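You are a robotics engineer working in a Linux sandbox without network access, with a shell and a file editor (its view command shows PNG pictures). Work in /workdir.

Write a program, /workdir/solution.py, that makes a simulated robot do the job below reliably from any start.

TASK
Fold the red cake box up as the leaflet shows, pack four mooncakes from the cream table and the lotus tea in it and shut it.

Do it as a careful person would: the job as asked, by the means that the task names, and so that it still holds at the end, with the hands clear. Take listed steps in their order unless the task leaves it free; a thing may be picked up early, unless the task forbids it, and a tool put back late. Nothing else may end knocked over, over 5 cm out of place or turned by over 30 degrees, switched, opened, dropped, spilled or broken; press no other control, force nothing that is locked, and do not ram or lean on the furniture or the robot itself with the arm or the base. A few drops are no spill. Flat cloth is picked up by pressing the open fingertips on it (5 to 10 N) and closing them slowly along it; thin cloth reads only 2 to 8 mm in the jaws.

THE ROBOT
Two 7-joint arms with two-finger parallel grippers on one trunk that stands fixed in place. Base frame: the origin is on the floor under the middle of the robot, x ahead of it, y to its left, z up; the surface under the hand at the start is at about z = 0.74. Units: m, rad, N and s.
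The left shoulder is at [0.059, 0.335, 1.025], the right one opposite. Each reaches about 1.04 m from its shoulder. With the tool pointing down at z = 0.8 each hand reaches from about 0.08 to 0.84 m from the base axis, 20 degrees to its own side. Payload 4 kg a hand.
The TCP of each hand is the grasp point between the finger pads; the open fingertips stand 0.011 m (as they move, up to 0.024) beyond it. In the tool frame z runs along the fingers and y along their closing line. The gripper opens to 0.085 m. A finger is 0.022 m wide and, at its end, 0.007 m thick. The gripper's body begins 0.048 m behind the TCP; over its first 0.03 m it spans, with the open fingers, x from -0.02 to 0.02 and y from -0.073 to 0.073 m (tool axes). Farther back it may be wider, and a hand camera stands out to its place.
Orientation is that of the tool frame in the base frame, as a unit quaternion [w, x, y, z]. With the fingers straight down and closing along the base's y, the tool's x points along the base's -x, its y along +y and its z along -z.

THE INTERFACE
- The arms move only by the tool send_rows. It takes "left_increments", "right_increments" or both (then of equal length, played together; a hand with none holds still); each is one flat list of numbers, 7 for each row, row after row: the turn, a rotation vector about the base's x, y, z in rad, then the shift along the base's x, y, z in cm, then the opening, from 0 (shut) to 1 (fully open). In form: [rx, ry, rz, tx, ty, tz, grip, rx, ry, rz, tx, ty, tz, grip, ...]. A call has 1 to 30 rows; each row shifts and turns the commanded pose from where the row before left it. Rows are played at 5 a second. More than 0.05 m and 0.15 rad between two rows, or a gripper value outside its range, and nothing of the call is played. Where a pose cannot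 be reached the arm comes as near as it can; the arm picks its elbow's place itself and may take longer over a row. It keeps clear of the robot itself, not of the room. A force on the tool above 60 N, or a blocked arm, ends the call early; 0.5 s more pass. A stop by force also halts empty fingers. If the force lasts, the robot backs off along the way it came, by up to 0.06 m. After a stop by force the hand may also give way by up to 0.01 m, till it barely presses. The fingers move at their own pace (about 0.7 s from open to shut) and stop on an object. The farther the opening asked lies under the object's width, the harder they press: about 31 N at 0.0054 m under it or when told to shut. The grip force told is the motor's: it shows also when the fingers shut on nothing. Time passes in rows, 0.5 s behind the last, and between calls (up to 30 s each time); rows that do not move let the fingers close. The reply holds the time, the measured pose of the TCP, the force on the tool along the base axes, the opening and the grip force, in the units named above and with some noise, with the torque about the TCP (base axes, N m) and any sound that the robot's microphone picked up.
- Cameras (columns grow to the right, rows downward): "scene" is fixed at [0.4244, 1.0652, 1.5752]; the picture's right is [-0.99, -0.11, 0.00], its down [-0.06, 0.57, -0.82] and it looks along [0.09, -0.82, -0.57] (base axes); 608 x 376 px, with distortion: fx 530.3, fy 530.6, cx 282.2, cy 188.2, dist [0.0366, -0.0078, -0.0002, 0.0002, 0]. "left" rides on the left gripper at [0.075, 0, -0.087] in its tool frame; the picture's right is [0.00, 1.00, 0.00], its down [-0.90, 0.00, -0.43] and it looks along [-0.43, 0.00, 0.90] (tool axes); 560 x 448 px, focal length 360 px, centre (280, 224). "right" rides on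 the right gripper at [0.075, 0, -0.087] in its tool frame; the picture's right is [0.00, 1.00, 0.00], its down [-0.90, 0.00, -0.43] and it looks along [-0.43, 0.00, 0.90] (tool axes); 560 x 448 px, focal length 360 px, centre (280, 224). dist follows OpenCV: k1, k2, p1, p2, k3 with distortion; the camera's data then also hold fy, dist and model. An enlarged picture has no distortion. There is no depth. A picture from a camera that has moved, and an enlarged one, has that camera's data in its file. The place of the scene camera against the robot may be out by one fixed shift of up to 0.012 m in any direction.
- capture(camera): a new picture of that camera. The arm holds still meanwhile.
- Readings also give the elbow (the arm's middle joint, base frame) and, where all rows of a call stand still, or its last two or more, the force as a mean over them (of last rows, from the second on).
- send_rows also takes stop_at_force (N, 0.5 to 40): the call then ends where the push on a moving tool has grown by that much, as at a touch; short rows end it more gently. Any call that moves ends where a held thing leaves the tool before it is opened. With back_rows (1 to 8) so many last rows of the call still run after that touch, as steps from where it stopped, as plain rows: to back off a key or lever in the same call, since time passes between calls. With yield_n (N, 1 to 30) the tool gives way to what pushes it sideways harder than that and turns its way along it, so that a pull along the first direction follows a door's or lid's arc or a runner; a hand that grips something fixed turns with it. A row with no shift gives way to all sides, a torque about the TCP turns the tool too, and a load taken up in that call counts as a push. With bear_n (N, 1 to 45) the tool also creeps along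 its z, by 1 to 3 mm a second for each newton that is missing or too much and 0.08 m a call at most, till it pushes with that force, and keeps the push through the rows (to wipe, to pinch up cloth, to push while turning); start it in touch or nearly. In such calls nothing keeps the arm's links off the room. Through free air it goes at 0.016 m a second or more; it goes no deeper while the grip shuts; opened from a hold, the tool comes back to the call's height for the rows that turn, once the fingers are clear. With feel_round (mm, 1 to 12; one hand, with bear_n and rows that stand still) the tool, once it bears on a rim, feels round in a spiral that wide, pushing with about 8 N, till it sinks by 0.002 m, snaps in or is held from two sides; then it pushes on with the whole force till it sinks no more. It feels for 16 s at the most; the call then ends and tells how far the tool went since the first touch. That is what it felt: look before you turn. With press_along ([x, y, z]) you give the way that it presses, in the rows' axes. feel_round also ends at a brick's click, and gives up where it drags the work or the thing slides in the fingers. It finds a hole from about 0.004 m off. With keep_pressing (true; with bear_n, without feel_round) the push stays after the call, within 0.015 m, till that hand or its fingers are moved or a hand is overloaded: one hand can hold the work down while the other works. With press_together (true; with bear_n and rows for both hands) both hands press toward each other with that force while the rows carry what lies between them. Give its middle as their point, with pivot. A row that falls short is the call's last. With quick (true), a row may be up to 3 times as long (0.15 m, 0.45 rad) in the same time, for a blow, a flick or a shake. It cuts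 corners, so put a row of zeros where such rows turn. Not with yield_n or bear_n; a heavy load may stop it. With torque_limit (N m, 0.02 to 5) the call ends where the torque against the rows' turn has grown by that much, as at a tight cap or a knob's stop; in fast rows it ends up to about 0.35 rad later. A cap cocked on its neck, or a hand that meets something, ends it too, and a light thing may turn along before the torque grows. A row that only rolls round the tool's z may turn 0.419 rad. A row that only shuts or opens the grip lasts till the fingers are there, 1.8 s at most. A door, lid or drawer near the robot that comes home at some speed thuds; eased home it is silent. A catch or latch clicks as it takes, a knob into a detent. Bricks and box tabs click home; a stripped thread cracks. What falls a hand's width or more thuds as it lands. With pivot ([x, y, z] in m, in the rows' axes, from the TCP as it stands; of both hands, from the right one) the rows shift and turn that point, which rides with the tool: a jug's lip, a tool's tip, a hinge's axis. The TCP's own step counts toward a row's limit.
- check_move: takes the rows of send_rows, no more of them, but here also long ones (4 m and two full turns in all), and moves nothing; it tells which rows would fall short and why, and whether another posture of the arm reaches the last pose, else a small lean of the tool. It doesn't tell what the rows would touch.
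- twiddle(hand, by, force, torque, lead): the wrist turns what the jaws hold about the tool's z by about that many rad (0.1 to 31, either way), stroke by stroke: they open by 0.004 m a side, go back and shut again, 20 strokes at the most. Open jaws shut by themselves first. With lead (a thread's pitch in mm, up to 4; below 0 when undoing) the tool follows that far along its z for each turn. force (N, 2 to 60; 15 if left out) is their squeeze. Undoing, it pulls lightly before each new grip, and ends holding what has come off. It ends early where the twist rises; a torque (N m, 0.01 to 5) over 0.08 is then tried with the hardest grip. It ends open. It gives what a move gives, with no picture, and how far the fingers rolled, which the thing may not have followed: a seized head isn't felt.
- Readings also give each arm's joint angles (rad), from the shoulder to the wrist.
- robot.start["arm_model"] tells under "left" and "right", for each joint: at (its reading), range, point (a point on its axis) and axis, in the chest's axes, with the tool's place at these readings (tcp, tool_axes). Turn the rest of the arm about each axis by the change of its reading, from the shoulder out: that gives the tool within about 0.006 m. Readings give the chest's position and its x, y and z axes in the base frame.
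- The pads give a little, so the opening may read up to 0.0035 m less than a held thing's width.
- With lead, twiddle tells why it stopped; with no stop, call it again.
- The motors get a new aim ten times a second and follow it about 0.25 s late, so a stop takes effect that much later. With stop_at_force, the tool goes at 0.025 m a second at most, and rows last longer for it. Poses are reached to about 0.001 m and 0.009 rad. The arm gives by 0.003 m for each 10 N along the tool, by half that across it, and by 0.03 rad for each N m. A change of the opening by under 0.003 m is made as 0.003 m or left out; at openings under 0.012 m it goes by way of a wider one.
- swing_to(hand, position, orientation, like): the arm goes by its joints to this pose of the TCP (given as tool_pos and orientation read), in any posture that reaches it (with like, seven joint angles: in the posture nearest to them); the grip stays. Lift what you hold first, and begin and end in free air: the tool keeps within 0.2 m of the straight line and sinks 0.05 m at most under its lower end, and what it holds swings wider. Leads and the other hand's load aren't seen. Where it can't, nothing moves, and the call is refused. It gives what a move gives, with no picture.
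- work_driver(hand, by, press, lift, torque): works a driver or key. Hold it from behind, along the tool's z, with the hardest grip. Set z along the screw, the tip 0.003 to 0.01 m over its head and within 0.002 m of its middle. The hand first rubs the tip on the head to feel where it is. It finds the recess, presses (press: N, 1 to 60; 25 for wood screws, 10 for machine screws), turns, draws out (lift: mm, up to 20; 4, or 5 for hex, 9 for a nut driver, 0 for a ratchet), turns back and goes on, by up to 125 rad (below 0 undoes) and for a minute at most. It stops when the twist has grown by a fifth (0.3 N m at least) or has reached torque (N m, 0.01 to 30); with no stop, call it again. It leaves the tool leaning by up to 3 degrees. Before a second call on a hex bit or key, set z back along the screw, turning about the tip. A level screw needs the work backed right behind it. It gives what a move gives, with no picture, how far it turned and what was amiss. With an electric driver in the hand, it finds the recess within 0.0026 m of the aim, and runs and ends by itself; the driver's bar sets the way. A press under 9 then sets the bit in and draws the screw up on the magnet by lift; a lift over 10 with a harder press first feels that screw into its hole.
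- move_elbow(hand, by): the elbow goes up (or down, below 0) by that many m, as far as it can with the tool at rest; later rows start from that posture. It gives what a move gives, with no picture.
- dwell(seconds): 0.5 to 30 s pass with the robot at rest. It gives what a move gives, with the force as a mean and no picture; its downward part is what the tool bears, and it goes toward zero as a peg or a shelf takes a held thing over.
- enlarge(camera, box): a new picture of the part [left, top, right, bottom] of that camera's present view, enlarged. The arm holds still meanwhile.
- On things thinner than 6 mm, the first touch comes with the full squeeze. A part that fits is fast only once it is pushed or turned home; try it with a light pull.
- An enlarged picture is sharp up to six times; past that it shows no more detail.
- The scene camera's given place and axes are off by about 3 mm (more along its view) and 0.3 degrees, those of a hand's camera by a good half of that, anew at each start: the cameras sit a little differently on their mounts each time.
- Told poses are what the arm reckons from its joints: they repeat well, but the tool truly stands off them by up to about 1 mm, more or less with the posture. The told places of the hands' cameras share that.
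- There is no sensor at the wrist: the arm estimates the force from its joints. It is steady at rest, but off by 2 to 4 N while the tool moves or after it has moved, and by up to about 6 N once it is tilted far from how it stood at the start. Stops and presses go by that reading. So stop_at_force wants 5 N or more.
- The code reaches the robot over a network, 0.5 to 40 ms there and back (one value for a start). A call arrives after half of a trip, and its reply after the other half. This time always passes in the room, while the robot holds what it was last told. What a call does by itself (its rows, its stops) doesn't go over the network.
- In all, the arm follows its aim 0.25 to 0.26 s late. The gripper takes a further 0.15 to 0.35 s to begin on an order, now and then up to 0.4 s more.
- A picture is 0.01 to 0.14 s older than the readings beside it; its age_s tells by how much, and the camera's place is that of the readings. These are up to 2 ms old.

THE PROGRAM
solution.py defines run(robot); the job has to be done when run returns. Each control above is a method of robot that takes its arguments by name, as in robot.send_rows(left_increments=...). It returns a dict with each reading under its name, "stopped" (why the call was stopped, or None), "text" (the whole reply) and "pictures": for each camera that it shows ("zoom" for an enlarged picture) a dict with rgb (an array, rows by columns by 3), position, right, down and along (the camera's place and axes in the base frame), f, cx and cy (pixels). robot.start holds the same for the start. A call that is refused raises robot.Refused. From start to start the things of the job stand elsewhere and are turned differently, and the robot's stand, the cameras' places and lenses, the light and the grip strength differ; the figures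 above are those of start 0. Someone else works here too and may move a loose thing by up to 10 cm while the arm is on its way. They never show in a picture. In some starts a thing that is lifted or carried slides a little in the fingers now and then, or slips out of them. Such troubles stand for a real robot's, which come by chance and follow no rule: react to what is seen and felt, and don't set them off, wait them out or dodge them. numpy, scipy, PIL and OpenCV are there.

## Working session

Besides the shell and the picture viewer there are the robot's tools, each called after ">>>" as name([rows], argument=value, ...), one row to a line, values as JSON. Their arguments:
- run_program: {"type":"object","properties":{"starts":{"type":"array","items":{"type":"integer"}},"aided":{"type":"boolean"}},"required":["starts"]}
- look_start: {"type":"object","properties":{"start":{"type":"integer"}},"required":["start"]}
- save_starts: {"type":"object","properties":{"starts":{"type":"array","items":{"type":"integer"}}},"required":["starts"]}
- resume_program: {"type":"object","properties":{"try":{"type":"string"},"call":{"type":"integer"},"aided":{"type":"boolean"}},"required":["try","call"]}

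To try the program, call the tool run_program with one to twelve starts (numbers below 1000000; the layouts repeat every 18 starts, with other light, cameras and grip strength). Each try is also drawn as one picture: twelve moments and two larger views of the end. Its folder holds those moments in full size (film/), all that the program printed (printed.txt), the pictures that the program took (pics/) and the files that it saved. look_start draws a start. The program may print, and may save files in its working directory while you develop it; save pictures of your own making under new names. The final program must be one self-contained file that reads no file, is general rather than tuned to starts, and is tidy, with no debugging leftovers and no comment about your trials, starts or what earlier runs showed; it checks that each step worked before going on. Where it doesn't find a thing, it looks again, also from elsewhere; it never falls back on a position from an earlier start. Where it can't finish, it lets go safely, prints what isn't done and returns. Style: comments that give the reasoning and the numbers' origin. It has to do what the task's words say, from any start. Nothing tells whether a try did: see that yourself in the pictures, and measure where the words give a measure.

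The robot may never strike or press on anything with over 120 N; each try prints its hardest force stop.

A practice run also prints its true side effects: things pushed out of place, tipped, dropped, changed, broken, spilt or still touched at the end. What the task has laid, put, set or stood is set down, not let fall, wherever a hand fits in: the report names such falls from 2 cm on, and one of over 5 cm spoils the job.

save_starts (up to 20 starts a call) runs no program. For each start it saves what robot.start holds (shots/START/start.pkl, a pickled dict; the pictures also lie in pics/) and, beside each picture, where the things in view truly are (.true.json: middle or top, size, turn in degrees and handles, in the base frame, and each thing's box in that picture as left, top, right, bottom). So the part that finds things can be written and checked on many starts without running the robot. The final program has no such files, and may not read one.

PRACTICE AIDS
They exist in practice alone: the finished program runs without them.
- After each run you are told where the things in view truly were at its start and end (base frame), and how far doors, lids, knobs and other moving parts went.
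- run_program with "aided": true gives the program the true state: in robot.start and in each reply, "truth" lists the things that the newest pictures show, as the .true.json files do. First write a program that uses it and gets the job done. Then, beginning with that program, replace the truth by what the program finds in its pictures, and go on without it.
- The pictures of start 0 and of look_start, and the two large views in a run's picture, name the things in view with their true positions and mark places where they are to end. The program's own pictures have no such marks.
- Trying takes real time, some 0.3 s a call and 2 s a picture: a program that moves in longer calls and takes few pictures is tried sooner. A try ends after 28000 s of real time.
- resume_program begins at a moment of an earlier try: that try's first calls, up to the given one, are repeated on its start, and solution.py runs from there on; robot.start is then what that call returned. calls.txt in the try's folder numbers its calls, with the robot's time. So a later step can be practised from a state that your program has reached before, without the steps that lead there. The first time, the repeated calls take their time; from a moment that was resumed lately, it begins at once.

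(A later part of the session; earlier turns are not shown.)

```bash
cd /workdir; cat src/30_sight.py
```

```text
# ------------------------------------------------------------------------------------------------
# Seeing. There is no depth, so things are found by drawing their known shapes into a picture and
# shifting them till they cover their own colour best.

def ramp(value, low, high):
    return np.clip((value - low) / (high - low), 0, 1)


def climb(score, start, steps, halvings):
    """Pattern search for the highest score, with steps that are halved as it closes in."""
    best, top = np.array(start, float), score(start)
    for k in range(halvings + 1):
        moves = [sign * row for row in np.diag(steps) / 2 ** k for sign in (1, -1)]
        for _ in range(12):
            before = top
            for move in moves:
                value = score(best + move)
                if value > top:
                    best, top = best + move, value
            if top == before:
                break
    return best, top


class View:
    """One picture of a hand's camera. `white` is the table's colour in that camera."""

    def __init__(self, picture, white=None):
        self.axes = np.array([picture["right"], picture["down"], picture["along"]], float)
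        self.eye = np.array(picture["position"]) * 1000
        self.f, self.centre = picture["f"], vec(picture["cx"], picture["cy"]) - 0.5
        rgb = cv2.GaussianBlur(picture["rgb"].astype(np.float32), (0, 0), 0.7)
        if white is None:
            green = rgb[..., 1]
            white = np.median(rgb[green >= np.percentile(green, 60)], axis=0)
        self.white = white
        r, g, b = np.moveaxis(rgb * (white.mean() / white).astype(np.float32), -1, 0)
        self.grey = g
        # Colour ratios do not depend on the light's strength. Against a grey table the card has
        # red 0.5 and yellow 0, a cake red 0.25 and yellow 0.3, and the tea red -0.35.
        red, yellow = (r - g) / (r + g + 10), (g - b) / (g + b + 10)
        self.card = ramp(red, 0.12, 0.32) * (1 - ramp(yellow, 0.06, 0.16))
        self.colour = {"cake": ramp(red, 0.03, 0.11) * ramp(yellow, 0.08, 0.18),
                       "tea": ramp(-red, 0.07, 0.2)}
        # Glare and shade leave only a tinge, too faint to find a thing by but good to outline it.
        self.tinge = {"cake": ramp(red, 0.03, 0.07) * (1 - self.card * ramp(red, 0.28, 0.36)),
                      "tea": ramp(-red, 0.055, 0.09)}
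        # The grippers are black and may hide anything, so such pixels count neither way.
        self.clear = ramp(np.maximum(r, g), 0.18 * white.mean(), 0.3 * white.mean())

    def pixels(self, points):
        p = (points - self.eye) @ self.axes.T
        return self.centre + self.f * p[..., :2] / np.maximum(p[..., 2:], 20)

    def ground(self, pixel, height):
        """The point at this height over the table that is seen at the pixel."""
        ray = np.r_[(np.asarray(pixel) - self.centre) / self.f, 1] @ self.axes
        return self.eye + ray * (TABLE + height - self.eye[2]) / min(ray[2], -0.05)

    def evidence(self, share):
        return (share - (1 - share) * self.clear).astype(np.float32)

    def paint(self, canvas, points, value):
        corners = np.round(self.pixels(points) * 16).astype(np.int32)
        cv2.fillPoly(canvas, [corners], value, cv2.LINE_8, 4)

    def draw_card(self, shape, frame):
        """Where the card should look red: the faces turned to the camera, less the cut edges that
        point up, which are brown. These edges show an ear against the red floor behind it."""
        canvas = np.zeros(self.grey.shape, np.uint8)
        edges = []
        for name, (points, normal) in shape.items():
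            points, normal = frame.to_base(points), frame.axes @ normal
            skin = normal * CARD / 2 * np.sign(normal @ (self.eye - points[0]))
            self.paint(canvas, points + skin, 1)
            if abs(normal[2]) < 0.8 and name.endswith(("side", "ear", "wing", "flap")):
                middle = points[:, 2].mean()
                    if min(a[2], b[2]) > middle and abs(a[2] - b[2]) < np.linalg.norm(a - b) / 2:
                        edges.append(np.array([a + skin, b + skin, b - skin, a - skin]))
        for edge in edges:
            self.paint(canvas, edge, 0)
        return canvas


def covered(evidence, canvas):
    return cv2.mean(evidence, canvas)[0] * cv2.countNonZero(canvas)


class CardFit:
    """Fits the card's place and the angles of its creases to some views."""

    def __init__(self, views):
        self.views = views
        self.evidence = [cv2.GaussianBlur(v.evidence(v.card), (0, 0), 0.8) for v in views]

    def score(self, shape, frame):
        return sum(covered(e, v.draw_card(shape, frame)) for v, e in zip(self.views, self.evidence))

    def place(self, frame, angles, step=16):
        shape = card_shape(angles)
        # One degree moves the card's outline by about 3 mm.
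        best, _ = climb(lambda p: self.score(shape, Frame(*p)), frame.place,
                        [step, step, step / 3], int(np.log2(step / 0.25)))
        return Frame(*best)

    def disagreement(self, frame, angles):
        """By how much each view sees the card beside the mean of them all."""
        shape = card_shape(angles)
        shifts = [climb(lambda d: covered(e, v.draw_card(shape, Frame(*frame.place + np.r_[d, 0]))),
                        (0, 0), (2, 2), 3)[0] for v, e in zip(self.views, self.evidence)]
        mean = np.mean(shifts, axis=0)
        return np.clip(shifts - mean, -5, 5)

    def search(self):
        """The flat blank, wherever it lies: its area's middle is 68 mm from the floor's."""
        view = max(self.views, key=lambda v: v.card.sum())
        count, _, stats, middles = cv2.connectedComponentsWithStats(np.uint8(view.card > 0.5))
        if count < 2:
            raise Trouble("no red card in sight")
        middle = view.ground(middles[1 + np.argmax(stats[1:, cv2.CC_STAT_AREA])], CARD)
        shape = card_shape({})
        guesses = [vec(*(middle + spin(a) @ vec(0, 68, 0))[:2], a) for a in range(-180, 180, 20)]
        fits = [climb(lambda p: self.score(shape, Frame(*p)), g, [40, 40, 10], 1) for g in guesses]
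        return self.place(Frame(*max(fits, key=lambda fit: fit[1])[0]), {})

    def angle(self, frame, angles, name, low, high):
        def score(angle):
            return self.score(card_shape({**angles, name: angle}), frame)
        rough = max(np.arange(low, high + 1, 3), key=score)
        return float(max(rough + np.arange(-2, 2.1, 0.5), key=score))

    def quality(self, frame, angles):
        """The share of the drawn card that is red indeed, and how many pixels tell."""
        shape = card_shape(angles)
        red = told = 0
        for view in self.views:
            canvas = view.draw_card(shape, frame)
            card = np.maximum(view.card, np.maximum(*view.colour.values()))
            red += covered(card, canvas)
            told += covered(np.maximum(card, view.clear), canvas)
        return red / max(told, 1), told


def table_edge(views):
    """x of the table's front edge, or None. It runs across the robot's front, and is the farthest
    sharp line that crosses the whole of a view."""
    xs, ys = np.arange(220.0, 520.0), np.arange(-600.0, 600.0, 4)
    grid = np.stack([*np.meshgrid(xs, ys, indexing="ij"), np.full((len(xs), len(ys)), TABLE)], -1)
    steps = []
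    for view in views:
        uv = view.pixels(grid).astype(np.float32)
        free = view.clear * (1 - cv2.dilate(view.card, np.ones((9, 9))))
        grey, free = (cv2.remap(np.float32(image), uv[..., 0], uv[..., 1], cv2.INTER_LINEAR)
                      for image in (np.log(view.grey + 5), free))
        step = grey[3:] - grey[:-3]
        steps.append(np.ma.array(step, mask=np.minimum(free[3:], free[:-3]) < 0.95))
    step = np.ma.concatenate(steps, axis=1)
    strength = np.abs(np.ma.median(step, axis=1).filled(0)) * (step.count(axis=1) > 60)
    lines = np.flatnonzero(strength > 0.025)      # grain and soft shadows stay under 0.01
    if len(lines) == 0:
        return None
    first = max(lines[-1] - 4, 0)
    return xs[first + np.argmax(strength[first:lines[-1] + 1])] + 1.5


# What is packed, as measured in pictures: cakes 52 across and 27 high, the tea 50 x 40 x 28. Each
# way that a thing can lie is (length, width, height); the first is the usual one.
POSTURES = {"cake": [(52, 52, 27), (52, 27, 52)], "tea": [(50, 40, 28), (50, 28, 40), (40, 28, 50)]}
Item = namedtuple("Item", "kind at heading size match whole")


def corners(kind, size):
    if kind == "tea":
        unit = [(x, y, z) for x in (-1, 1) for y in (-1, 1) for z in (-1, 1)]
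    else:
        ring = [(cos(a), sin(a)) for a in range(0, 360, 20)]
        flat = size == POSTURES["cake"][0]
        unit = [(c, s, k) if flat else (c, k, s) for c, s in ring for k in (-1, 1)]
    return (np.array(unit) + UP) * size / 2


def fit_item(view, kind, blob, floor):
    """The place, heading and posture in which the thing's outline fits the blob best."""
    evidence = cv2.GaussianBlur(view.evidence(np.maximum(blob, 0.8 * view.tinge[kind])), (0, 0), 1)
    middle = np.argwhere(blob > 0.5).mean(axis=0)[::-1]

    def outline(points, place):
        canvas = np.zeros(blob.shape, np.uint8)
        uv = view.pixels(Frame(*place).to_base(points + UP * floor))
        cv2.fillConvexPoly(canvas, cv2.convexHull(np.int32(np.round(uv * 16))), 1, cv2.LINE_8, 4)
        return canvas

    # Of a thing that the picture's border or the gripper cuts off, the posture can't be told.
    rim = cv2.dilate(blob, np.ones((7, 7))) - blob
    whole = blob[2:-2, 2:-2].sum() == blob.sum() and (rim * view.clear).sum() > 0.9 * rim.sum()
    fits = []
    for size in POSTURES[kind] if whole else POSTURES[kind][:1]:
        points, at = corners(kind, size), view.ground(middle, floor + size[2] / 2)[:2]

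        def score(place):
            return covered(evidence, outline(points, place))
        start = max((vec(*at, a) for a in range(0, 180, 15)), key=score)
        place, top = climb(score, start, [4, 4, 8], 3)
        # An odd posture has to fit clearly better than the usual one.
        fits.append((top / blob.sum() - 0.08 * (size != POSTURES[kind][0]), place, size))
    match, place, size = max(fits, key=lambda fit: fit[0])
    return Item(kind, place[:2], place[2], size, match, whole)


def find_items(view, floor_at=lambda point: 0):
    """Cakes and tea in a view. `floor_at` tells how high over the table a thing there stands."""
    items = []
    for kind, share in view.colour.items():
        # Opening removes the card's thin brown edges; the hull fills print, pattern and glare.
        mask = cv2.morphologyEx(np.uint8(share > 0.5), cv2.MORPH_CLOSE, np.ones((3, 3)))
        mask = cv2.morphologyEx(mask, cv2.MORPH_OPEN, np.ones((4, 4)))
        for contour in cv2.findContours(mask, cv2.RETR_EXTERNAL, cv2.CHAIN_APPROX_SIMPLE)[0]:
            hull = cv2.convexHull(contour)
            at = view.ground(hull[:, 0].mean(axis=0), 14)
            area = cv2.contourArea(hull) * (np.linalg.norm(at - view.eye) / view.f) ** 2
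            # From above either thing covers about 2100 mm2. Beyond the hands' reach stand
            # other tables, whose things are not ours.
            if 900 < area < 4200 and 250 < at[0] < 1020 and abs(at[1]) < 650:
                blob = cv2.fillConvexPoly(np.zeros(mask.shape, np.float32), hull, 1)
                item = fit_item(view, kind, blob, floor_at(at))
                if item.match > 0.4:
                    items.append(item)
    return items
```

```bash
cd /workdir; cat src/40_arms.py src/50_job.py
```

```text
# ------------------------------------------------------------------------------------------------
# Moving. A pose is (x, y, z, yaw, lean x, lean y, gap): the point between the fingertips, the turn
# about the vertical, how far and which way the wrist leans out from over the tips, and the jaws'
# opening. With yaw 0 the jaws close along y and the camera is on the robot's side of the hand.

SHOULDER = {"left": vec(59, 335, 1025), "right": vec(59, -335, 1025)}
WRIST = 309.0           # behind the TCP, and
ARM = 724.0             # the most from shoulder to wrist, less a reserve: both from arm_model
OPEN = 85.0
FINGER = 11.0           # half the fingers' width, where they end square
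ROUND = 3.5             # across their thickness they end round, with this radius


def tool(yaw, lean=(0, 0)):
    return turn((-lean[1], lean[0], 0), 1) @ spin(yaw) @ np.diag([-1.0, 1.0, -1.0])


def pose(at, yaw, lean=(0, 0), gap=0.0, by=(0, 0, 0)):
    """The pose that puts the point `by` (tool axes, from between the tips) at `at`."""
    return np.r_[np.asarray(at, float) - tool(yaw, lean) @ by, yaw, lean, gap]


def moved(p, x=0, y=0, z=0, gap=None):
    return np.r_[p[:3] + (x, y, z), p[3:6], p[6] if gap is None else gap]


def finger_length(gap):
    """The fingers swing on links, so the tips stand 11 (open) to 24 (shut) beyond the TCP."""
    return np.sqrt(57.5 ** 2 - (gap / 2 - 5.5) ** 2) - 33


def tcp(p):
    axes = tool(p[3], p[4:6])
    return p[:3] - axes[:, 2] * finger_length(p[6]), axes


def within_reach(hand, p):
    """The base-frame pose, with a yaw that the last joint allows, and leant toward the shoulder as
    far as the arm needs to get there."""
    p = p.copy()
    p[3] = SIDE[hand] * np.clip(SIDE[hand] * p[3], -20, 283)
    for _ in range(4):
        point, axes = tcp(p)
        arm = point - WRIST * axes[:, 2] - SHOULDER[hand]
        excess = np.linalg.norm(arm) - ARM
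        if excess > 0:
            p[4:6] -= arm[:2] / np.linalg.norm(arm[:2]) * np.degrees(excess / WRIST)
    return p


class Arms:
    """Moves the hands through poses given in `frame`, and tells their readings in it."""

    def __init__(self, robot):
        self.robot, self.state, self.frame = robot, robot.start, Frame()
        self.clicks = 0
        self.aim = {}                              # the commanded poses, in the base frame
        for hand in HANDS:
            self.take_aim(hand, 135 * SIDE[hand], np.clip(self.gap(hand), 0, OPEN))

    def call(self, control, **arguments):
        try:
            self.state = getattr(self.robot, control)(**arguments)
        except self.robot.Refused as refusal:
            raise Trouble(f"{control} was refused: {refusal}") from refusal
        self.clicks += sum(line.count("click") for line in self.state["text"].splitlines()
                           if line.startswith("heard"))

    def wait(self, seconds):
        self.call("dwell", seconds=seconds)

    def gap(self, hand):
        return self.state[hand + "_finger_gap"] * 1000

    def squeeze(self, hand):
        return self.state[hand + "_finger_force"]

    def force(self, hand):
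        return np.array(self.state[hand + "_force"]) @ self.frame.axes

    def measured(self, hand, gap):
        w, x, y, z = self.state[hand + "_orientation"]
        axes = Rotation.from_quat([x, y, z, w]).as_matrix()
        point = np.array(self.state[hand + "_tool_pos"]) * 1000
        return point + axes[:, 2] * finger_length(gap), axes

    def tip(self, hand, by=(0, 0, 0)):
        """Where a point of the fingers is. The arm is springy, so under load this is not the aim."""
        point, axes = self.measured(hand, self.gap(hand))
        return self.frame.from_base(point + axes @ by)

    def take_aim(self, hand, yaw_near, gap):
        """Makes the measured pose the commanded one, as the robot does after a stop."""
        point, axes = self.measured(hand, gap)
        back = -axes[:, 2]
        lean = back[:2] / np.sinc(np.arccos(min(back[2], 1)) / np.pi) * 180 / np.pi
        yaw = bearing(turn((lean[1], -lean[0], 0), 1) @ -axes[:, 0])
        self.aim[hand] = np.r_[point, yaw_near + wrap(yaw - yaw_near), lean, gap]

    def to_base(self, p):
        f = self.frame
        return np.r_[f.to_base(p[:3]), p[3] + f.heading, f.axes[:2, :2] @ p[4:6], p[6]]

    def now(self, hand):
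        f, p = self.frame, self.aim[hand]
        return np.r_[f.from_base(p[:3]), p[3] - f.heading, p[4:6] @ f.axes[:2, :2], p[6]]

    def rows(self, paths, step, degrees):
        """The hands' paths cut into rows of at most so many mm and degrees, played together."""
        count = max(len(path) for path in paths.values())
        paths = {hand: np.array([self.aim[hand]] + path + path[-1:] * (count - len(path)))
                 for hand, path in paths.items()}
        rows = {hand: [] for hand in paths}
        for k in range(count):
            legs = [path[k + 1] - path[k] for path in paths.values()]
            cuts = max(max(np.linalg.norm(leg[:3]) / step,
                           (abs(leg[3]) + np.hypot(*leg[4:6])) / degrees) for leg in legs)
            cuts = max(int(np.ceil(cuts - 1e-6)), 1)
            for (hand, path), leg in zip(paths.items(), legs):
                rows[hand] += [within_reach(hand, path[k] + leg * (j + 1) / cuts)
                               for j in range(cuts)]
        return rows

    def increments(self, hand, rows):
        numbers = []
        for p in rows:
            (start, start_axes), (end, end_axes) = tcp(self.aim[hand]), tcp(p)
            numbers += [*Rotation.from_matrix(end_axes @ start_axes.T).as_rotvec(),
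                        *(end - start) / 10, np.clip(p[6] / OPEN, 0, 1)]
            self.aim[hand] = p
        return [float(n) for n in numbers]

    def go(self, paths, step=35, degrees=7.5, carrying=False, **options):
        """Takes the hands through their lists of poses. Raises Trouble where the robot stops."""
        rows = self.rows({hand: [within_reach(hand, self.to_base(p)) for p in path]
                          for hand, path in paths.items()}, step, degrees)
        for _ in range(12):
            left_over = len(next(iter(rows.values())))
            if left_over == 0:
                return
            count = int(np.ceil(left_over / np.ceil(left_over / 30)))
            self.call("send_rows", **options,
                      **{hand + "_increments": self.increments(hand, path[:count])
                         for hand, path in rows.items()})
            why = self.state["stopped"]
            if not why and "out of reach" not in self.state["text"]:
                rows = {hand: path[count:] for hand, path in rows.items()}
                continue
            row = re.search(r"row (\d+)", why or self.state["text"])
            row = min(int(row[1]), count) - 1 if row else count - 1
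            rest = {hand: rows[hand][row:] if hand in rows else [self.aim[hand]] for hand in HANDS}
            for hand in HANDS if why else rows:
                self.take_aim(hand, rest[hand][0][3], rest[hand][0][6])
            if carrying or "held thing left" not in (why or ""):
                raise Trouble(why or "a pose was out of reach")
            # Card that slides off a finger counts as a lost load. That stop takes the pressure
            # off both hands, so both go on to their aims.
            rows = self.rows(rest, step, degrees)
        raise Trouble("the move was stopped again and again")

    def move(self, hand, *path, **options):
        self.go({hand: list(path)}, **options)

    def travel(self, goals):
        """Through free air, in long rows, to one pose for each hand."""
        self.go({hand: [p] for hand, p in goals.items()}, step=50, degrees=20, quick=True)
        # Increments add up, so an error that a stop left behind would stay. Here it is taken out.
        off = [hand for hand, p in goals.items() if np.linalg.norm(self.tip(hand) - p[:3]) > 2.5]
        if off:
            print('   off', [(h, self.tip(h) - goals[h][:3]) for h in off])
            for hand in off:
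                self.take_aim(hand, self.aim[hand][3], goals[hand][6])
            self.go({hand: [goals[hand]] for hand in off})

    def lower(self, hand, p):
        """Down to a pose that should be in free air; meeting something on the way is Trouble."""
        self.move(hand, p, stop_at_force=10)

    def press(self, hand, p, newtons):
        """From above the pose `p`, where the fingers touch, presses straight down."""
        self.lower(hand, moved(p, z=6))
        free = self.force(hand)
        aim = moved(p, z=-0.45 * newtons)
        self.move(hand, p, aim, step=5)
        # The arm gives about 0.65 mm per N, and pushes sideways as it does; both are corrected.
        for _ in range(4):
            missing = UP * newtons - (self.force(hand) - free)
            if np.abs(missing).max() < 3.5:
                break
            aim = moved(aim, *np.clip(-missing * (0.4, 0.4, 0.65), -12, 12))
            aim[2] = max(aim[2], p[2] - 32)        # some 40 off its aim, an arm counts as blocked
            self.move(hand, aim, step=6)


def fingertip(at, yaw, lean=(0, 0)):
    """The pose with the shut fingers' lowest point at `at`."""
    slope = tool(yaw, lean)[2, 0]
    return pose(at, yaw, lean, by=(-FINGER * np.sign(slope) * (abs(slope) > 0.1), 0, 0))


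# ------------------------------------------------------------------------------------------------
# Keeping track of the box.

# The arms' joints with the hands over the table and the elbows up and out, as they mostly start.
EASY_JOINTS = {"left": [-0.18, 0.47, -0.70, 1.45, 0.31, 1.33, 2.60],
               "right": [-0.43, 0.60, -0.95, 1.46, 0.49, 1.33, 2.58]}
# Between steps each hand waits over its half of the card, its camera outward. From there it sees
# 330 of the card's length past its fingers and 650 across, so together they see all of it.
WATCH = {"left": pose((0, 95, 295), 270), "right": pose((0, -255, 295), -270)}


class Job:
    """The robot, and what is known of the box: its frame and the angles of its creases."""

    def __init__(self, robot):
        self.robot, self.arms = robot, Arms(robot)
        self.white = dict.fromkeys(HANDS)
        self.angles = dict.fromkeys(PANELS, 0.0)
        self.camera_error = np.zeros((2, 2))       # of each hand where it watches
        self.edge = None
        self.items = []                  # cakes and tea as last seen
        self.pinned = None               # the hand that holds the card down, its pose and its tip

    def view(self, hand):
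        picture = self.robot.capture(camera=hand)["pictures"][hand]
        view = View(picture, self.white[hand])
        self.white[hand] = view.white
        return view

    def local(self, at):
        """A place on the table, from the base frame to the box's."""
        return self.arms.frame.from_base([*at[:2], TABLE])[:2]

    def floor_at(self, at):
        return CARD * np.all(np.abs(self.local(at)) < (HALF_X, HALF_Y))

    def note_items(self, view, within=(-np.inf, np.inf)):
        """Finds the cakes and tea between these Y, and keeps them in mind instead of older
        sightings; a glimpse of a part does not replace one."""
        seen = [item for item in find_items(view, self.floor_at)
                if within[0] < self.local(item.at)[1] < within[1]]
        for new in seen:
            others = [old for old in self.items if np.linalg.norm(old.at - new.at) > 35]
            if new.whole or len(others) == len(self.items):
                self.items = others + [new]
        return seen

    def stand_back(self):
        """Both hands go straight up, clear of the walls, and on to where they watch."""
        arms = self.arms
        paths = {hand: [arms.now(hand)] for hand in HANDS}
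        if self.pinned:
            # Its aim lies deep and to one side. Lifted from there it would drag the card along.
            hand, before = self.pinned
            paths[hand][0][:3] = arms.tip(hand) + 2 * UP
            self.pinned = None
        if min(path[0][2] for path in paths.values()) < 70:
            arms.go({hand: [p, moved(p, z=max(75 - p[2], 0))] for hand, (p,) in paths.items()})
        arms.travel(WATCH)

    def look(self, unknown):
        """Finds the box again, and the angles of the creases in `unknown` within their ranges."""
        def fit_angles():
            for name, (low, high) in unknown.items():
                self.angles[name] = fit.angle(frame, self.angles, name, low, high)

        def move_cameras(errors):
            for view, error in zip(self.views, errors):
                view.eye[:2] -= error

        for _ in range(2):
            self.stand_back()
            self.views = [self.view(hand) for hand in HANDS]
            fit, frame = CardFit(self.views), self.arms.frame
            move_cameras(self.camera_error @ frame.axes[:2, :2].T)
            for step in (16, 2, 1):
                fit_angles()
                frame = fit.place(frame, self.angles, step)
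                # Each camera sits 2 mm or so off its told place, which would read as 2 degrees on
                # a wall. While the card lies flat, it shows by how much they differ.
                if not unknown and not any(self.angles.values()):
                    errors = fit.disagreement(frame, self.angles)
                    move_cameras(errors)
                    self.camera_error += errors @ self.arms.frame.axes[:2, :2]
            fit_angles()
            shift, self.arms.frame = frame.place - self.arms.frame.place, frame
            # Far from where it was expected, the box was seen only in part.
            if np.hypot(*shift[:2]) < 40 and abs(shift[2]) < 10:
                break
        # Beyond the back wall's crease, walls and lid may hide things from either hand.
        self.note_items(self.views[0], (-HALF_Y, np.inf))
        self.note_items(self.views[1], (-np.inf, -HALF_Y))

    def begin(self, hand, ready, pin, newtons):
        """Brings a hand to the pose `ready`, and the other to hold the card down at `pin`. The card
        slides on the table under 0.4 of the force that it is held with."""
        arms, other = self.arms, OTHER[hand]
        arms.travel({hand: ready, other: moved(pin, z=30)})
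        self.pinned = other, arms.frame.to_base(pin[:3])
        arms.press(other, pin, newtons)
        self.pinned = other, arms.frame.to_base(arms.tip(other))

    def follow_pin(self):
        """The pinning finger goes along with the card, and so tells how far that has slid."""
        hand, before = self.pinned
        now = self.arms.frame.to_base(self.arms.tip(hand))
        self.arms.frame = Frame(*self.arms.frame.place + np.r_[(now - before)[:2], 0])
        self.pinned = hand, now


def find_blank(job):
    """Looks the table over from high up: for its edge, the blank, and what lies about."""
    arms = job.arms
    for hand in HANDS:
        joints = np.array(arms.state[hand + "_joint angles"])
        if np.abs(joints - EASY_JOINTS[hand])[:6].max() > 1:
            arms.call("swing_to", hand=hand, position=[0.45, 0.25 * SIDE[hand], 1.1],
                      orientation=[0, 0, 1, 0], like=EASY_JOINTS[hand])
            arms.take_aim(hand, 0, arms.aim[hand][6])
    views = []
    for x, lean in ((420, 0), (620, -20)):
        arms.go({hand: [pose((x, 240 * SIDE[hand], 370), 0, (lean, 0))] for hand in HANDS})
        views += [job.view(hand) for hand in HANDS]
    job.edge = table_edge(views[:2])
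    arms.frame = CardFit(views[:2]).search()
    for view in views:
        job.note_items(view)


def work_area():
    """Outline of the blank with the places where a finger comes down beside it, as points."""
    outlines = [points[:, :2] for points, _ in card_shape({}).values()]
    edges = [np.linspace(a, b, 6) for o in outlines for a, b in zip(o, np.roll(o, 1, axis=0))]
    landings = [(sx * x, y) for sx in (1, -1) for x, y in ((190, 15), (178, -225))]
    return np.vstack(edges), np.array(landings + [(0, 222), (0, -373)])


def choose_place(job):
    """Where the blank is best worked on: square to the robot, as near as the table's edge leaves
    room for a finger, and clear of the cakes there and on the way."""
    outline, landings = work_area()
    things = np.array([[*item.at, TABLE] for item in job.items]).reshape(-1, 3)
    start = job.arms.frame.place

    def room(points, place):
        local = Frame(*place).from_base(things)[:, None, :2]
        return np.linalg.norm(local - points, axis=2).min(initial=100) - 30

    def merit(place):
        way = min(room(outline, start + (place - start) * k / 4) for k in (1, 2, 3, 4))
        # The far side is in easy reach of both hands with the floor's middle near y = 40.
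        return (min(way, 12) + 2 * min(room(landings, place), 12)
                - 0.2 * (place[0] - job.edge) - 0.05 * abs(place[1] - 40))

    return Frame(*max((vec(job.edge + x, y, 0) for x in (180, 190, 200)
                       for y in range(-60, 171, 10)), key=merit))


def slide(job, goal):
    """Slides the card with a finger near each of its ends. They grip only a little better than the
    table does (0.6 against 0.4), so to turn it they need all the lever that there is."""
    arms, start = job.arms, job.arms.frame
    ends = {"left": 163 if job.angles["front wall"] < 8 else 35,
            "right": -316 if job.angles["flap"] < 8 else -265}
    spots = {hand: fingertip((0, y, CARD), 270 * SIDE[hand], (0, 8 * SIDE[hand]))
             for hand, y in ends.items()}
    arms.travel({hand: moved(p, z=30) for hand, p in spots.items()})
    for hand in HANDS:
        arms.press(hand, spots[hand], 14)
    held = {hand: arms.now(hand) for hand in HANDS}
    for share in (1 / 3, 2 / 3, 1):
        arms.frame = Frame(*start.place + (goal.place - start.place) * share)
        aims = {}
        for hand, p in held.items():
            # The arm's give leaves the card some 6 behind the aim.
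            way = p[:3] - goal.from_base(start.to_base(p[:3]))
            aims[hand] = [moved(p, *way * 6 / max(np.linalg.norm(way), 6))]
        arms.go(aims, step=14)
    say(job, 'slid')


def put_in_place(job):
    """Slides the box to where it is worked on, if it has left that place or a cake has come near."""
    job.goal = choose_place(job)
    for _ in range(4):
        x, y, heading = job.arms.frame.place - job.goal.place
        if -7 < x < 14 and abs(y) < 14 and abs(heading) < 5:
            break
        slide(job, job.goal)
        job.look({})


def lay_out(job):
    find_blank(job)
    job.look({})
    put_in_place(job)
```

```bash
cd /workdir; cat src/60_fold.py
```

```text
# ------------------------------------------------------------------------------------------------
# Folding. A crease springs back: held for some seconds at an angle, it keeps 0.68 of what lay over
# 16 degrees. So each panel is bent well past its place, and further if it then falls short.

KEEPS = 0.68
HOLD = 5.0                    # s


def ray(angle):
    return vec(cos(angle), sin(angle))


def behind(angle):
    """In a crease's plane, the normal of the outer face of a panel that stands at this angle."""
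    return vec(sin(angle), -cos(angle))


HINGE = vec(0, CARD / 2)


class Crease:
    """The upright plane across a crease on the table, in (u outward, z up), and a hand in it."""

    def __init__(self, arms, name, hand, yaw, through=(0, 0), lean=(0, 0)):
        self.arms, self.hand, self.yaw, self.lean = arms, hand, yaw, lean
        self.out, through = PANELS[name].out, vec(*through, 0)
        self.origin = through + self.out * ((PANELS[name].hinge - through) @ self.out)
        # The shut fingers' square corner that faces the crease. Where they lean along the crease,
        # one of the round tips stands a little lower than their middle.
        self.inner = vec(-FINGER * np.sign(tool(yaw)[:, 0] @ self.out), 0, 0)
        self.sag = ROUND * (1 - cos(np.hypot(*lean)) + sin(np.hypot(*lean)))

    def point(self, uz):
        return self.origin + self.out * uz[0] + UP * uz[1]

    def flat(self, vector):
        return vec(vector @ self.out, vector[2])

    def corner(self, uz):
        """The pose with the inner corner of the upright, shut fingers there."""
        return pose(self.point(uz) + UP * self.sag, self.yaw, self.lean, by=self.inner)

    def corner_now(self):
        return self.flat(self.arms.tip(self.hand, self.inner) - self.origin) - (0, self.sag)

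    def tips(self, uz, lean, gap):
        """With the jaws closing across the crease: the pose that has the point between the
        middles of the two round tips there, and leans outward by `lean`."""
        return pose(self.point(uz), self.yaw, self.out[:2] * lean, gap, by=(0, 0, -ROUND))

    def tips_now(self):
        half = self.arms.gap(self.hand) / 2 + ROUND
        return [self.flat(self.arms.tip(self.hand, (0, y, -ROUND)) - self.origin)
                for y in (-half, half)]

    def move(self, *path, **options):
        self.arms.move(self.hand, *path, **options)


def bite(job, crease, edge, newtons):
    """The finger stands on the table and presses its square corner on the card's cut edge. Returns
    how far the aim lies past the edge."""
    arms, hand = job.arms, crease.hand
    free = arms.force(hand)
    aim = vec(edge - 0.55 * newtons, -2)
    crease.move(crease.corner((edge + 7, -2)), crease.corner((edge + 6, -2)), crease.corner(aim),
                step=5)
    for _ in range(5):
        push, load = crease.flat(arms.force(hand) - free)
        missing = newtons - (push - 0.4 * max(load, 0))
        if missing < 2:
            break
        aim -= min(0.7 * missing, 6), np.clip(0.4 * (3 - load), -2, 2)
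        crease.move(crease.corner(aim), step=3)
    job.follow_pin()
    felt = crease.corner_now()
    print('   bite', aim, felt, vec(push, load), arms.tip(OTHER[hand]), arms.force(OTHER[hand]))
    if missing > 5 or abs(felt[0] - edge) > 9 or felt[1] > 2.5:
        raise Trouble("the finger did not find the card's edge")
    # The edge tells where the crease is better than the pictures did; the pad sinks in by 0.5.
    arms.frame = Frame(*arms.frame.to_base(crease.out * (felt[0] + 0.5 - edge))[:2],
                       arms.frame.heading)
    return edge - crease.flat(arms.now(hand)[:3] - crease.origin)[0] + FINGER


def beside_edge(crease, angle, length):
    """Where the finger waits to come down beside a panel's edge."""
    return crease.corner(length * ray(angle) + (8, 30))


def stand_up(job, crease, angle, length, newtons):
    """Takes a panel that stands at `angle` to upright. The finger ends 12 under its edge."""
    def arc(past, angles):
        radii = length - np.interp(angles, (50, 90), (past, 12))
        return [crease.corner(HINGE + r * ray(a)) for r, a in zip(radii, angles)]

    past, edge = 12, length * ray(angle)
    job.arms.lower(crease.hand, crease.corner((edge[0] + 8, max(edge[1] - 12, 6))))
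    if edge[1] < 8:
        # Card lies too flat for a finger to get under it, but its edge rises with the finger by
        # friction. It slips off the tip at some 20 degrees and stays a little raised; then a second
        # bite takes it well above the tip.
        past = bite(job, crease, edge[0], newtons)
        crease.move(*[crease.corner(length * ray(a) - (past, 0)) for a in range(3, 25, 3)], step=5)
        say(job, 'first', crease.hand)
        crease.move(crease.corner((length + 8, length * sin(20))), crease.corner((length + 8, 6)),
                    step=12)
    if edge[1] < 16:
        past, angle = bite(job, crease, edge[0], newtons), 0
    crease.move(*arc(past, np.append(np.arange(angle + 6, 90, 6), 95)), step=7)
    job.follow_pin()


def bend_over(job, crease, length, over):
    """Bends an upright panel on to the angle `over`, holds it there and lets it come back."""
    radius = length - 12

    def against(angle):
        return crease.corner(HINGE + radius * ray(angle) + CARD / 2 * behind(angle))

    # The arm's give costs about 7 degrees; where the finger truly is tells the panel's angle.
    aim = over + 4
    crease.move(*map(against, np.linspace(100, aim, 8)), step=6)
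    for _ in range(3):
        job.follow_pin()
        at = crease.corner_now() - HINGE
        angle = bearing(at) + np.degrees(np.arcsin(CARD / 2 / np.linalg.norm(at)))
        print('   over', over, 'aim %.0f is %.1f' % (aim, angle), at, job.arms.force(crease.hand), job.arms.frame.place)
        if abs(over - angle) > 25:
            raise Trouble("the panel did not give way")
        if angle > over - 1.5:
            break
        aim += over - angle + 1
        crease.move(against(aim), step=4)
    job.arms.wait(HOLD)
    rest = KEEPS * (over - 16) - 18
    crease.move(*map(against, np.linspace(over - 15, rest, 6)), moved(against(rest), z=45), step=15)


def on_flat(hand, x, y):
    """Where a hand pins flat card, leaning out of the other's way."""
    return fingertip((x, y, CARD), 270 * SIDE[hand], (0, 25 * SIDE[hand]))


ON_FRONT_WALL = fingertip((0, HALF_Y - WALL_TOP / 2, WALL + CARD), 180, (0, 8))
FIRM = 36                     # N on the pin against a bite of 15; the robot stops at 60


def fold_panel(job, name, over):
    """A side wall, a wing or the flap. The working hand's camera faces the robot, so that it
    stays clear of the leaflet."""
    out, length, angle = PANELS[name].out, PANELS[name].length, job.angles[name]
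    if name.endswith("side"):
        length += 1.5
        crease = Crease(job.arms, name, "left", 0, (0, 15), (0, 15))
        pin = on_flat("right", -50 * out[0], -12)
    elif name.endswith("wing"):
        crease = Crease(job.arms, name, "right", 0, (0, -242), (0, -15))
        pin = on_flat("left", -30 * out[0], -215)
    else:
        crease = Crease(job.arms, name, "right", -270)
        pin = on_flat("left", 0, -185)
    job.begin(crease.hand, beside_edge(crease, angle, length), pin, FIRM)
    stand_up(job, crease, angle, length, 15)
    bend_over(job, crease, length, over)


def fold_ear(job, name, over):
    """An ear stands upright on its side wall, so a finger sweeps it round from behind."""
    arms, (side, end, _) = job.arms, name.split()
    sx, sy = PANELS[side + " side"].out[0], PANELS[name].out[1]
    hand, pin = ("left", on_flat("right", 0, -55)) if end == "front" else ("right", ON_FRONT_WALL)
    hinge = vec(sx * (HALF_X + 25 * cos(job.angles[side + " side"])), PANELS[name].hinge[1], 22)

    def against(angle):
        along = vec(-sx * sin(angle), sy * cos(angle), 0)
        back = vec(sx * cos(angle), sy * sin(angle), 0)
        thickness = np.abs(back) @ (13, FINGER, 0)
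        return pose(hinge + 40 * along + (thickness + CARD / 2) * back, 270 * SIDE[hand])

    # Bending the side over may have splayed its ears by some 30 degrees.
    ready = moved(against(-50), z=40)
    if job.pinned:
        arms.travel({hand: ready})
    else:
        job.begin(hand, ready, pin, 22)
    arms.lower(hand, against(-50))
    arms.move(hand, *map(against, np.linspace(-35, over, 17)), step=11)
    say(job, 'ear')
    arms.wait(HOLD)
    arms.move(hand, *map(against, over - vec(15, 30, 45, 60, 75)), moved(against(over - 75), z=50),
              step=17)


def bend(job, names, fold, over, wanted, also):
    """Folds these panels by `fold`, looks, and tries again with those that fall short of the
    angle `wanted` by more than 5 degrees. `also` names what else may have moved."""
    over, todo = dict.fromkeys(names, over), names
    for _ in range(4):
        try:
            for name in todo:
                fold(job, name, over[name])
        except Trouble as trouble:
            print(f"Trouble with the {name}: {trouble}")
        job.look({**dict.fromkeys(names, (-5, 125)), **also})
        todo = [name for name in names if job.angles[name] < wanted - 5]
        if not todo:
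            return
        for name in todo:
            if job.angles[name] > wanted - 25:
                over[name] = min(over[name] + (wanted - job.angles[name]) / KEEPS, 172)
    raise Trouble(f"the {todo[0]} does not stay up")


def fold_sides(job):
    for side in ("near", "far"):
        ears = {f"{side} {end} ear": (-45, 10) for end in ("front", "back")}
        bend(job, [side + " side"], fold_panel, 143, 83, ears)


def fold_ears(job, end):
    bend(job, [f"{side} {end} ear" for side in ("near", "far")], fold_ear, 158, 90,
         {"near side": (60, 100), "far side": (60, 100)})


def crease_front(job):
    """Stands the front wall up against the ears, and creases the inner wall over its top."""
    crease = Crease(job.arms, "front wall", "left", 270)
    angle = job.angles["front wall"]
    job.begin("left", beside_edge(crease, angle, 100), on_flat("right", 0, -55), FIRM)
    # The strip is 100 long and jointed: it needs less lift than a side, and could buckle.
    stand_up(job, crease, angle, 100, 12)
    say(job, 'up')

    def on_inner_wall(angle):
        """34 from its root, the aim 5 beyond its face; `angle` counts from upright."""
        root = HINGE + (-2, WALL) + WALL_TOP * ray(90 + angle)
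        return crease.corner(root + 34 * ray(90 + angle) - 3.5 * behind(90 + angle))

    crease.move(*map(on_inner_wall, (15, 30, 45, 60, 75, 82)), step=6)
    say(job, 'bent')
    job.arms.wait(HOLD)
    off = on_inner_wall(50)
    crease.move(on_inner_wall(70), off, moved(off, y=25, z=8), moved(off, y=55, z=15),
                moved(off, y=85, z=15), moved(off, y=85, z=45), step=14)


def roll_front(job):
    """One open finger holds the front wall upright while the other takes the inner wall over and
    down. Then the jaws shut on both walls, which brings the tabs over their slots."""
    arms = job.arms
    crease = Crease(arms, "front wall", "left", 180)

    def astride(wall, inner):
        """Both tips on the card, with the front wall at `wall` and the inner wall bent by `inner`."""
        clear = ROUND + CARD / 2
        root = HINGE + WALL * ray(wall) + WALL_TOP * ray(wall + min(inner - 12, 90))
        upper = root + 37 * ray(wall + inner) + clear * behind(wall + inner)
        lower = HINGE + min(35, upper[1] - HINGE[1]) * ray(wall) + clear * behind(wall)
        lean, span = 180 - bearing(upper - lower) % 360, np.linalg.norm(upper - lower)
        if lean > 55:                              # any flatter, and the hand meets the table
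            lean, span = 55, 55
        middle = upper + ray(-lean) * span / 2 - 3 * ray(90 - lean)
        return crease.tips(middle, lean, span - 2 * ROUND)

    first = astride(35, 40)
    job.begin("left", moved(first, y=25, z=75), on_flat("right", 0, -55), FIRM)
    crease.move(moved(first, y=12), step=25)
    crease.move(first, *[astride(*w) for w in ((50, 45), (70, 48), (84, 52), (85, 60), (86, 70),
                                               (87, 80), (88, 90))], step=5, degrees=4)
    say(job, 'roll1')
    job.follow_pin()
    crease.move(*[astride(90, inner) for inner in range(100, 151, 10)], step=5, degrees=4)
    say(job, 'roll2'); peek(job)
    # The inner wall's edge drags over the floor. Pulling outward helps the jaws past that, and
    # they then read the two walls' 10 mm.
    for u in range(-8, 25, 4):
        job.follow_pin()
        crease.move(*[crease.tips((u, 13.5), 0, 0)] * 3)
        say(job, 'push%d' % u)
        if arms.gap("left") < 11.5:
            break
    job.follow_pin()
    off = crease.tips((-3, 17), 0, 30)
    crease.move(off, off, off, moved(off, z=70))


def fold_lid_flaps(job):
    """The wings end just past upright, so that they drop inside the walls. The flap is left at 69:
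    its spring against the front wall is all that holds the lid shut."""
    for name, over, wanted in (("near wing", 160, 94), ("far wing", 160, 94), ("flap", 116, 69)):
        bend(job, [name], fold_panel, over, wanted, {})


def swing_back_wall(job):
    """The right hand takes the near wing and swings lid and back wall up by it, as one plate."""
    arms, hinge = job.arms, PANELS["back wall"].hinge
    start = job.angles["back wall"]

    def on_wing(angle, gap=0, back=0):
        # The hand turns less than the lid, as it would lie on the box otherwise; the card swivels
        # between the pads.
        at = hinge + turn((1, 0, 0), -angle) @ (vec(-100, -184.5, 15.5) - hinge)
        return pose(at, -90, (0, -30 + 0.6 * angle), gap, by=(0, 0, back))

    job.begin("right", moved(on_wing(start, 32, 38), z=30), fingertip((60, 20, CARD), 90, (0, 20)),
              27)
    arms.move("right", on_wing(start, 32, 38), on_wing(start, 32), *[on_wing(start)] * 4, step=15)
    say(job, 'grip')
    arms.move("right", *map(on_wing, np.linspace(start, 88, 10)), step=10)
    say(job, 'top'); peek(job); el(job)
    arms.wait(HOLD)
    arms.move("right", *map(on_wing, (80, 70, 60, 52)), *[on_wing(52, 32)] * 3,
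              on_wing(52, 32, 45), step=12)
```

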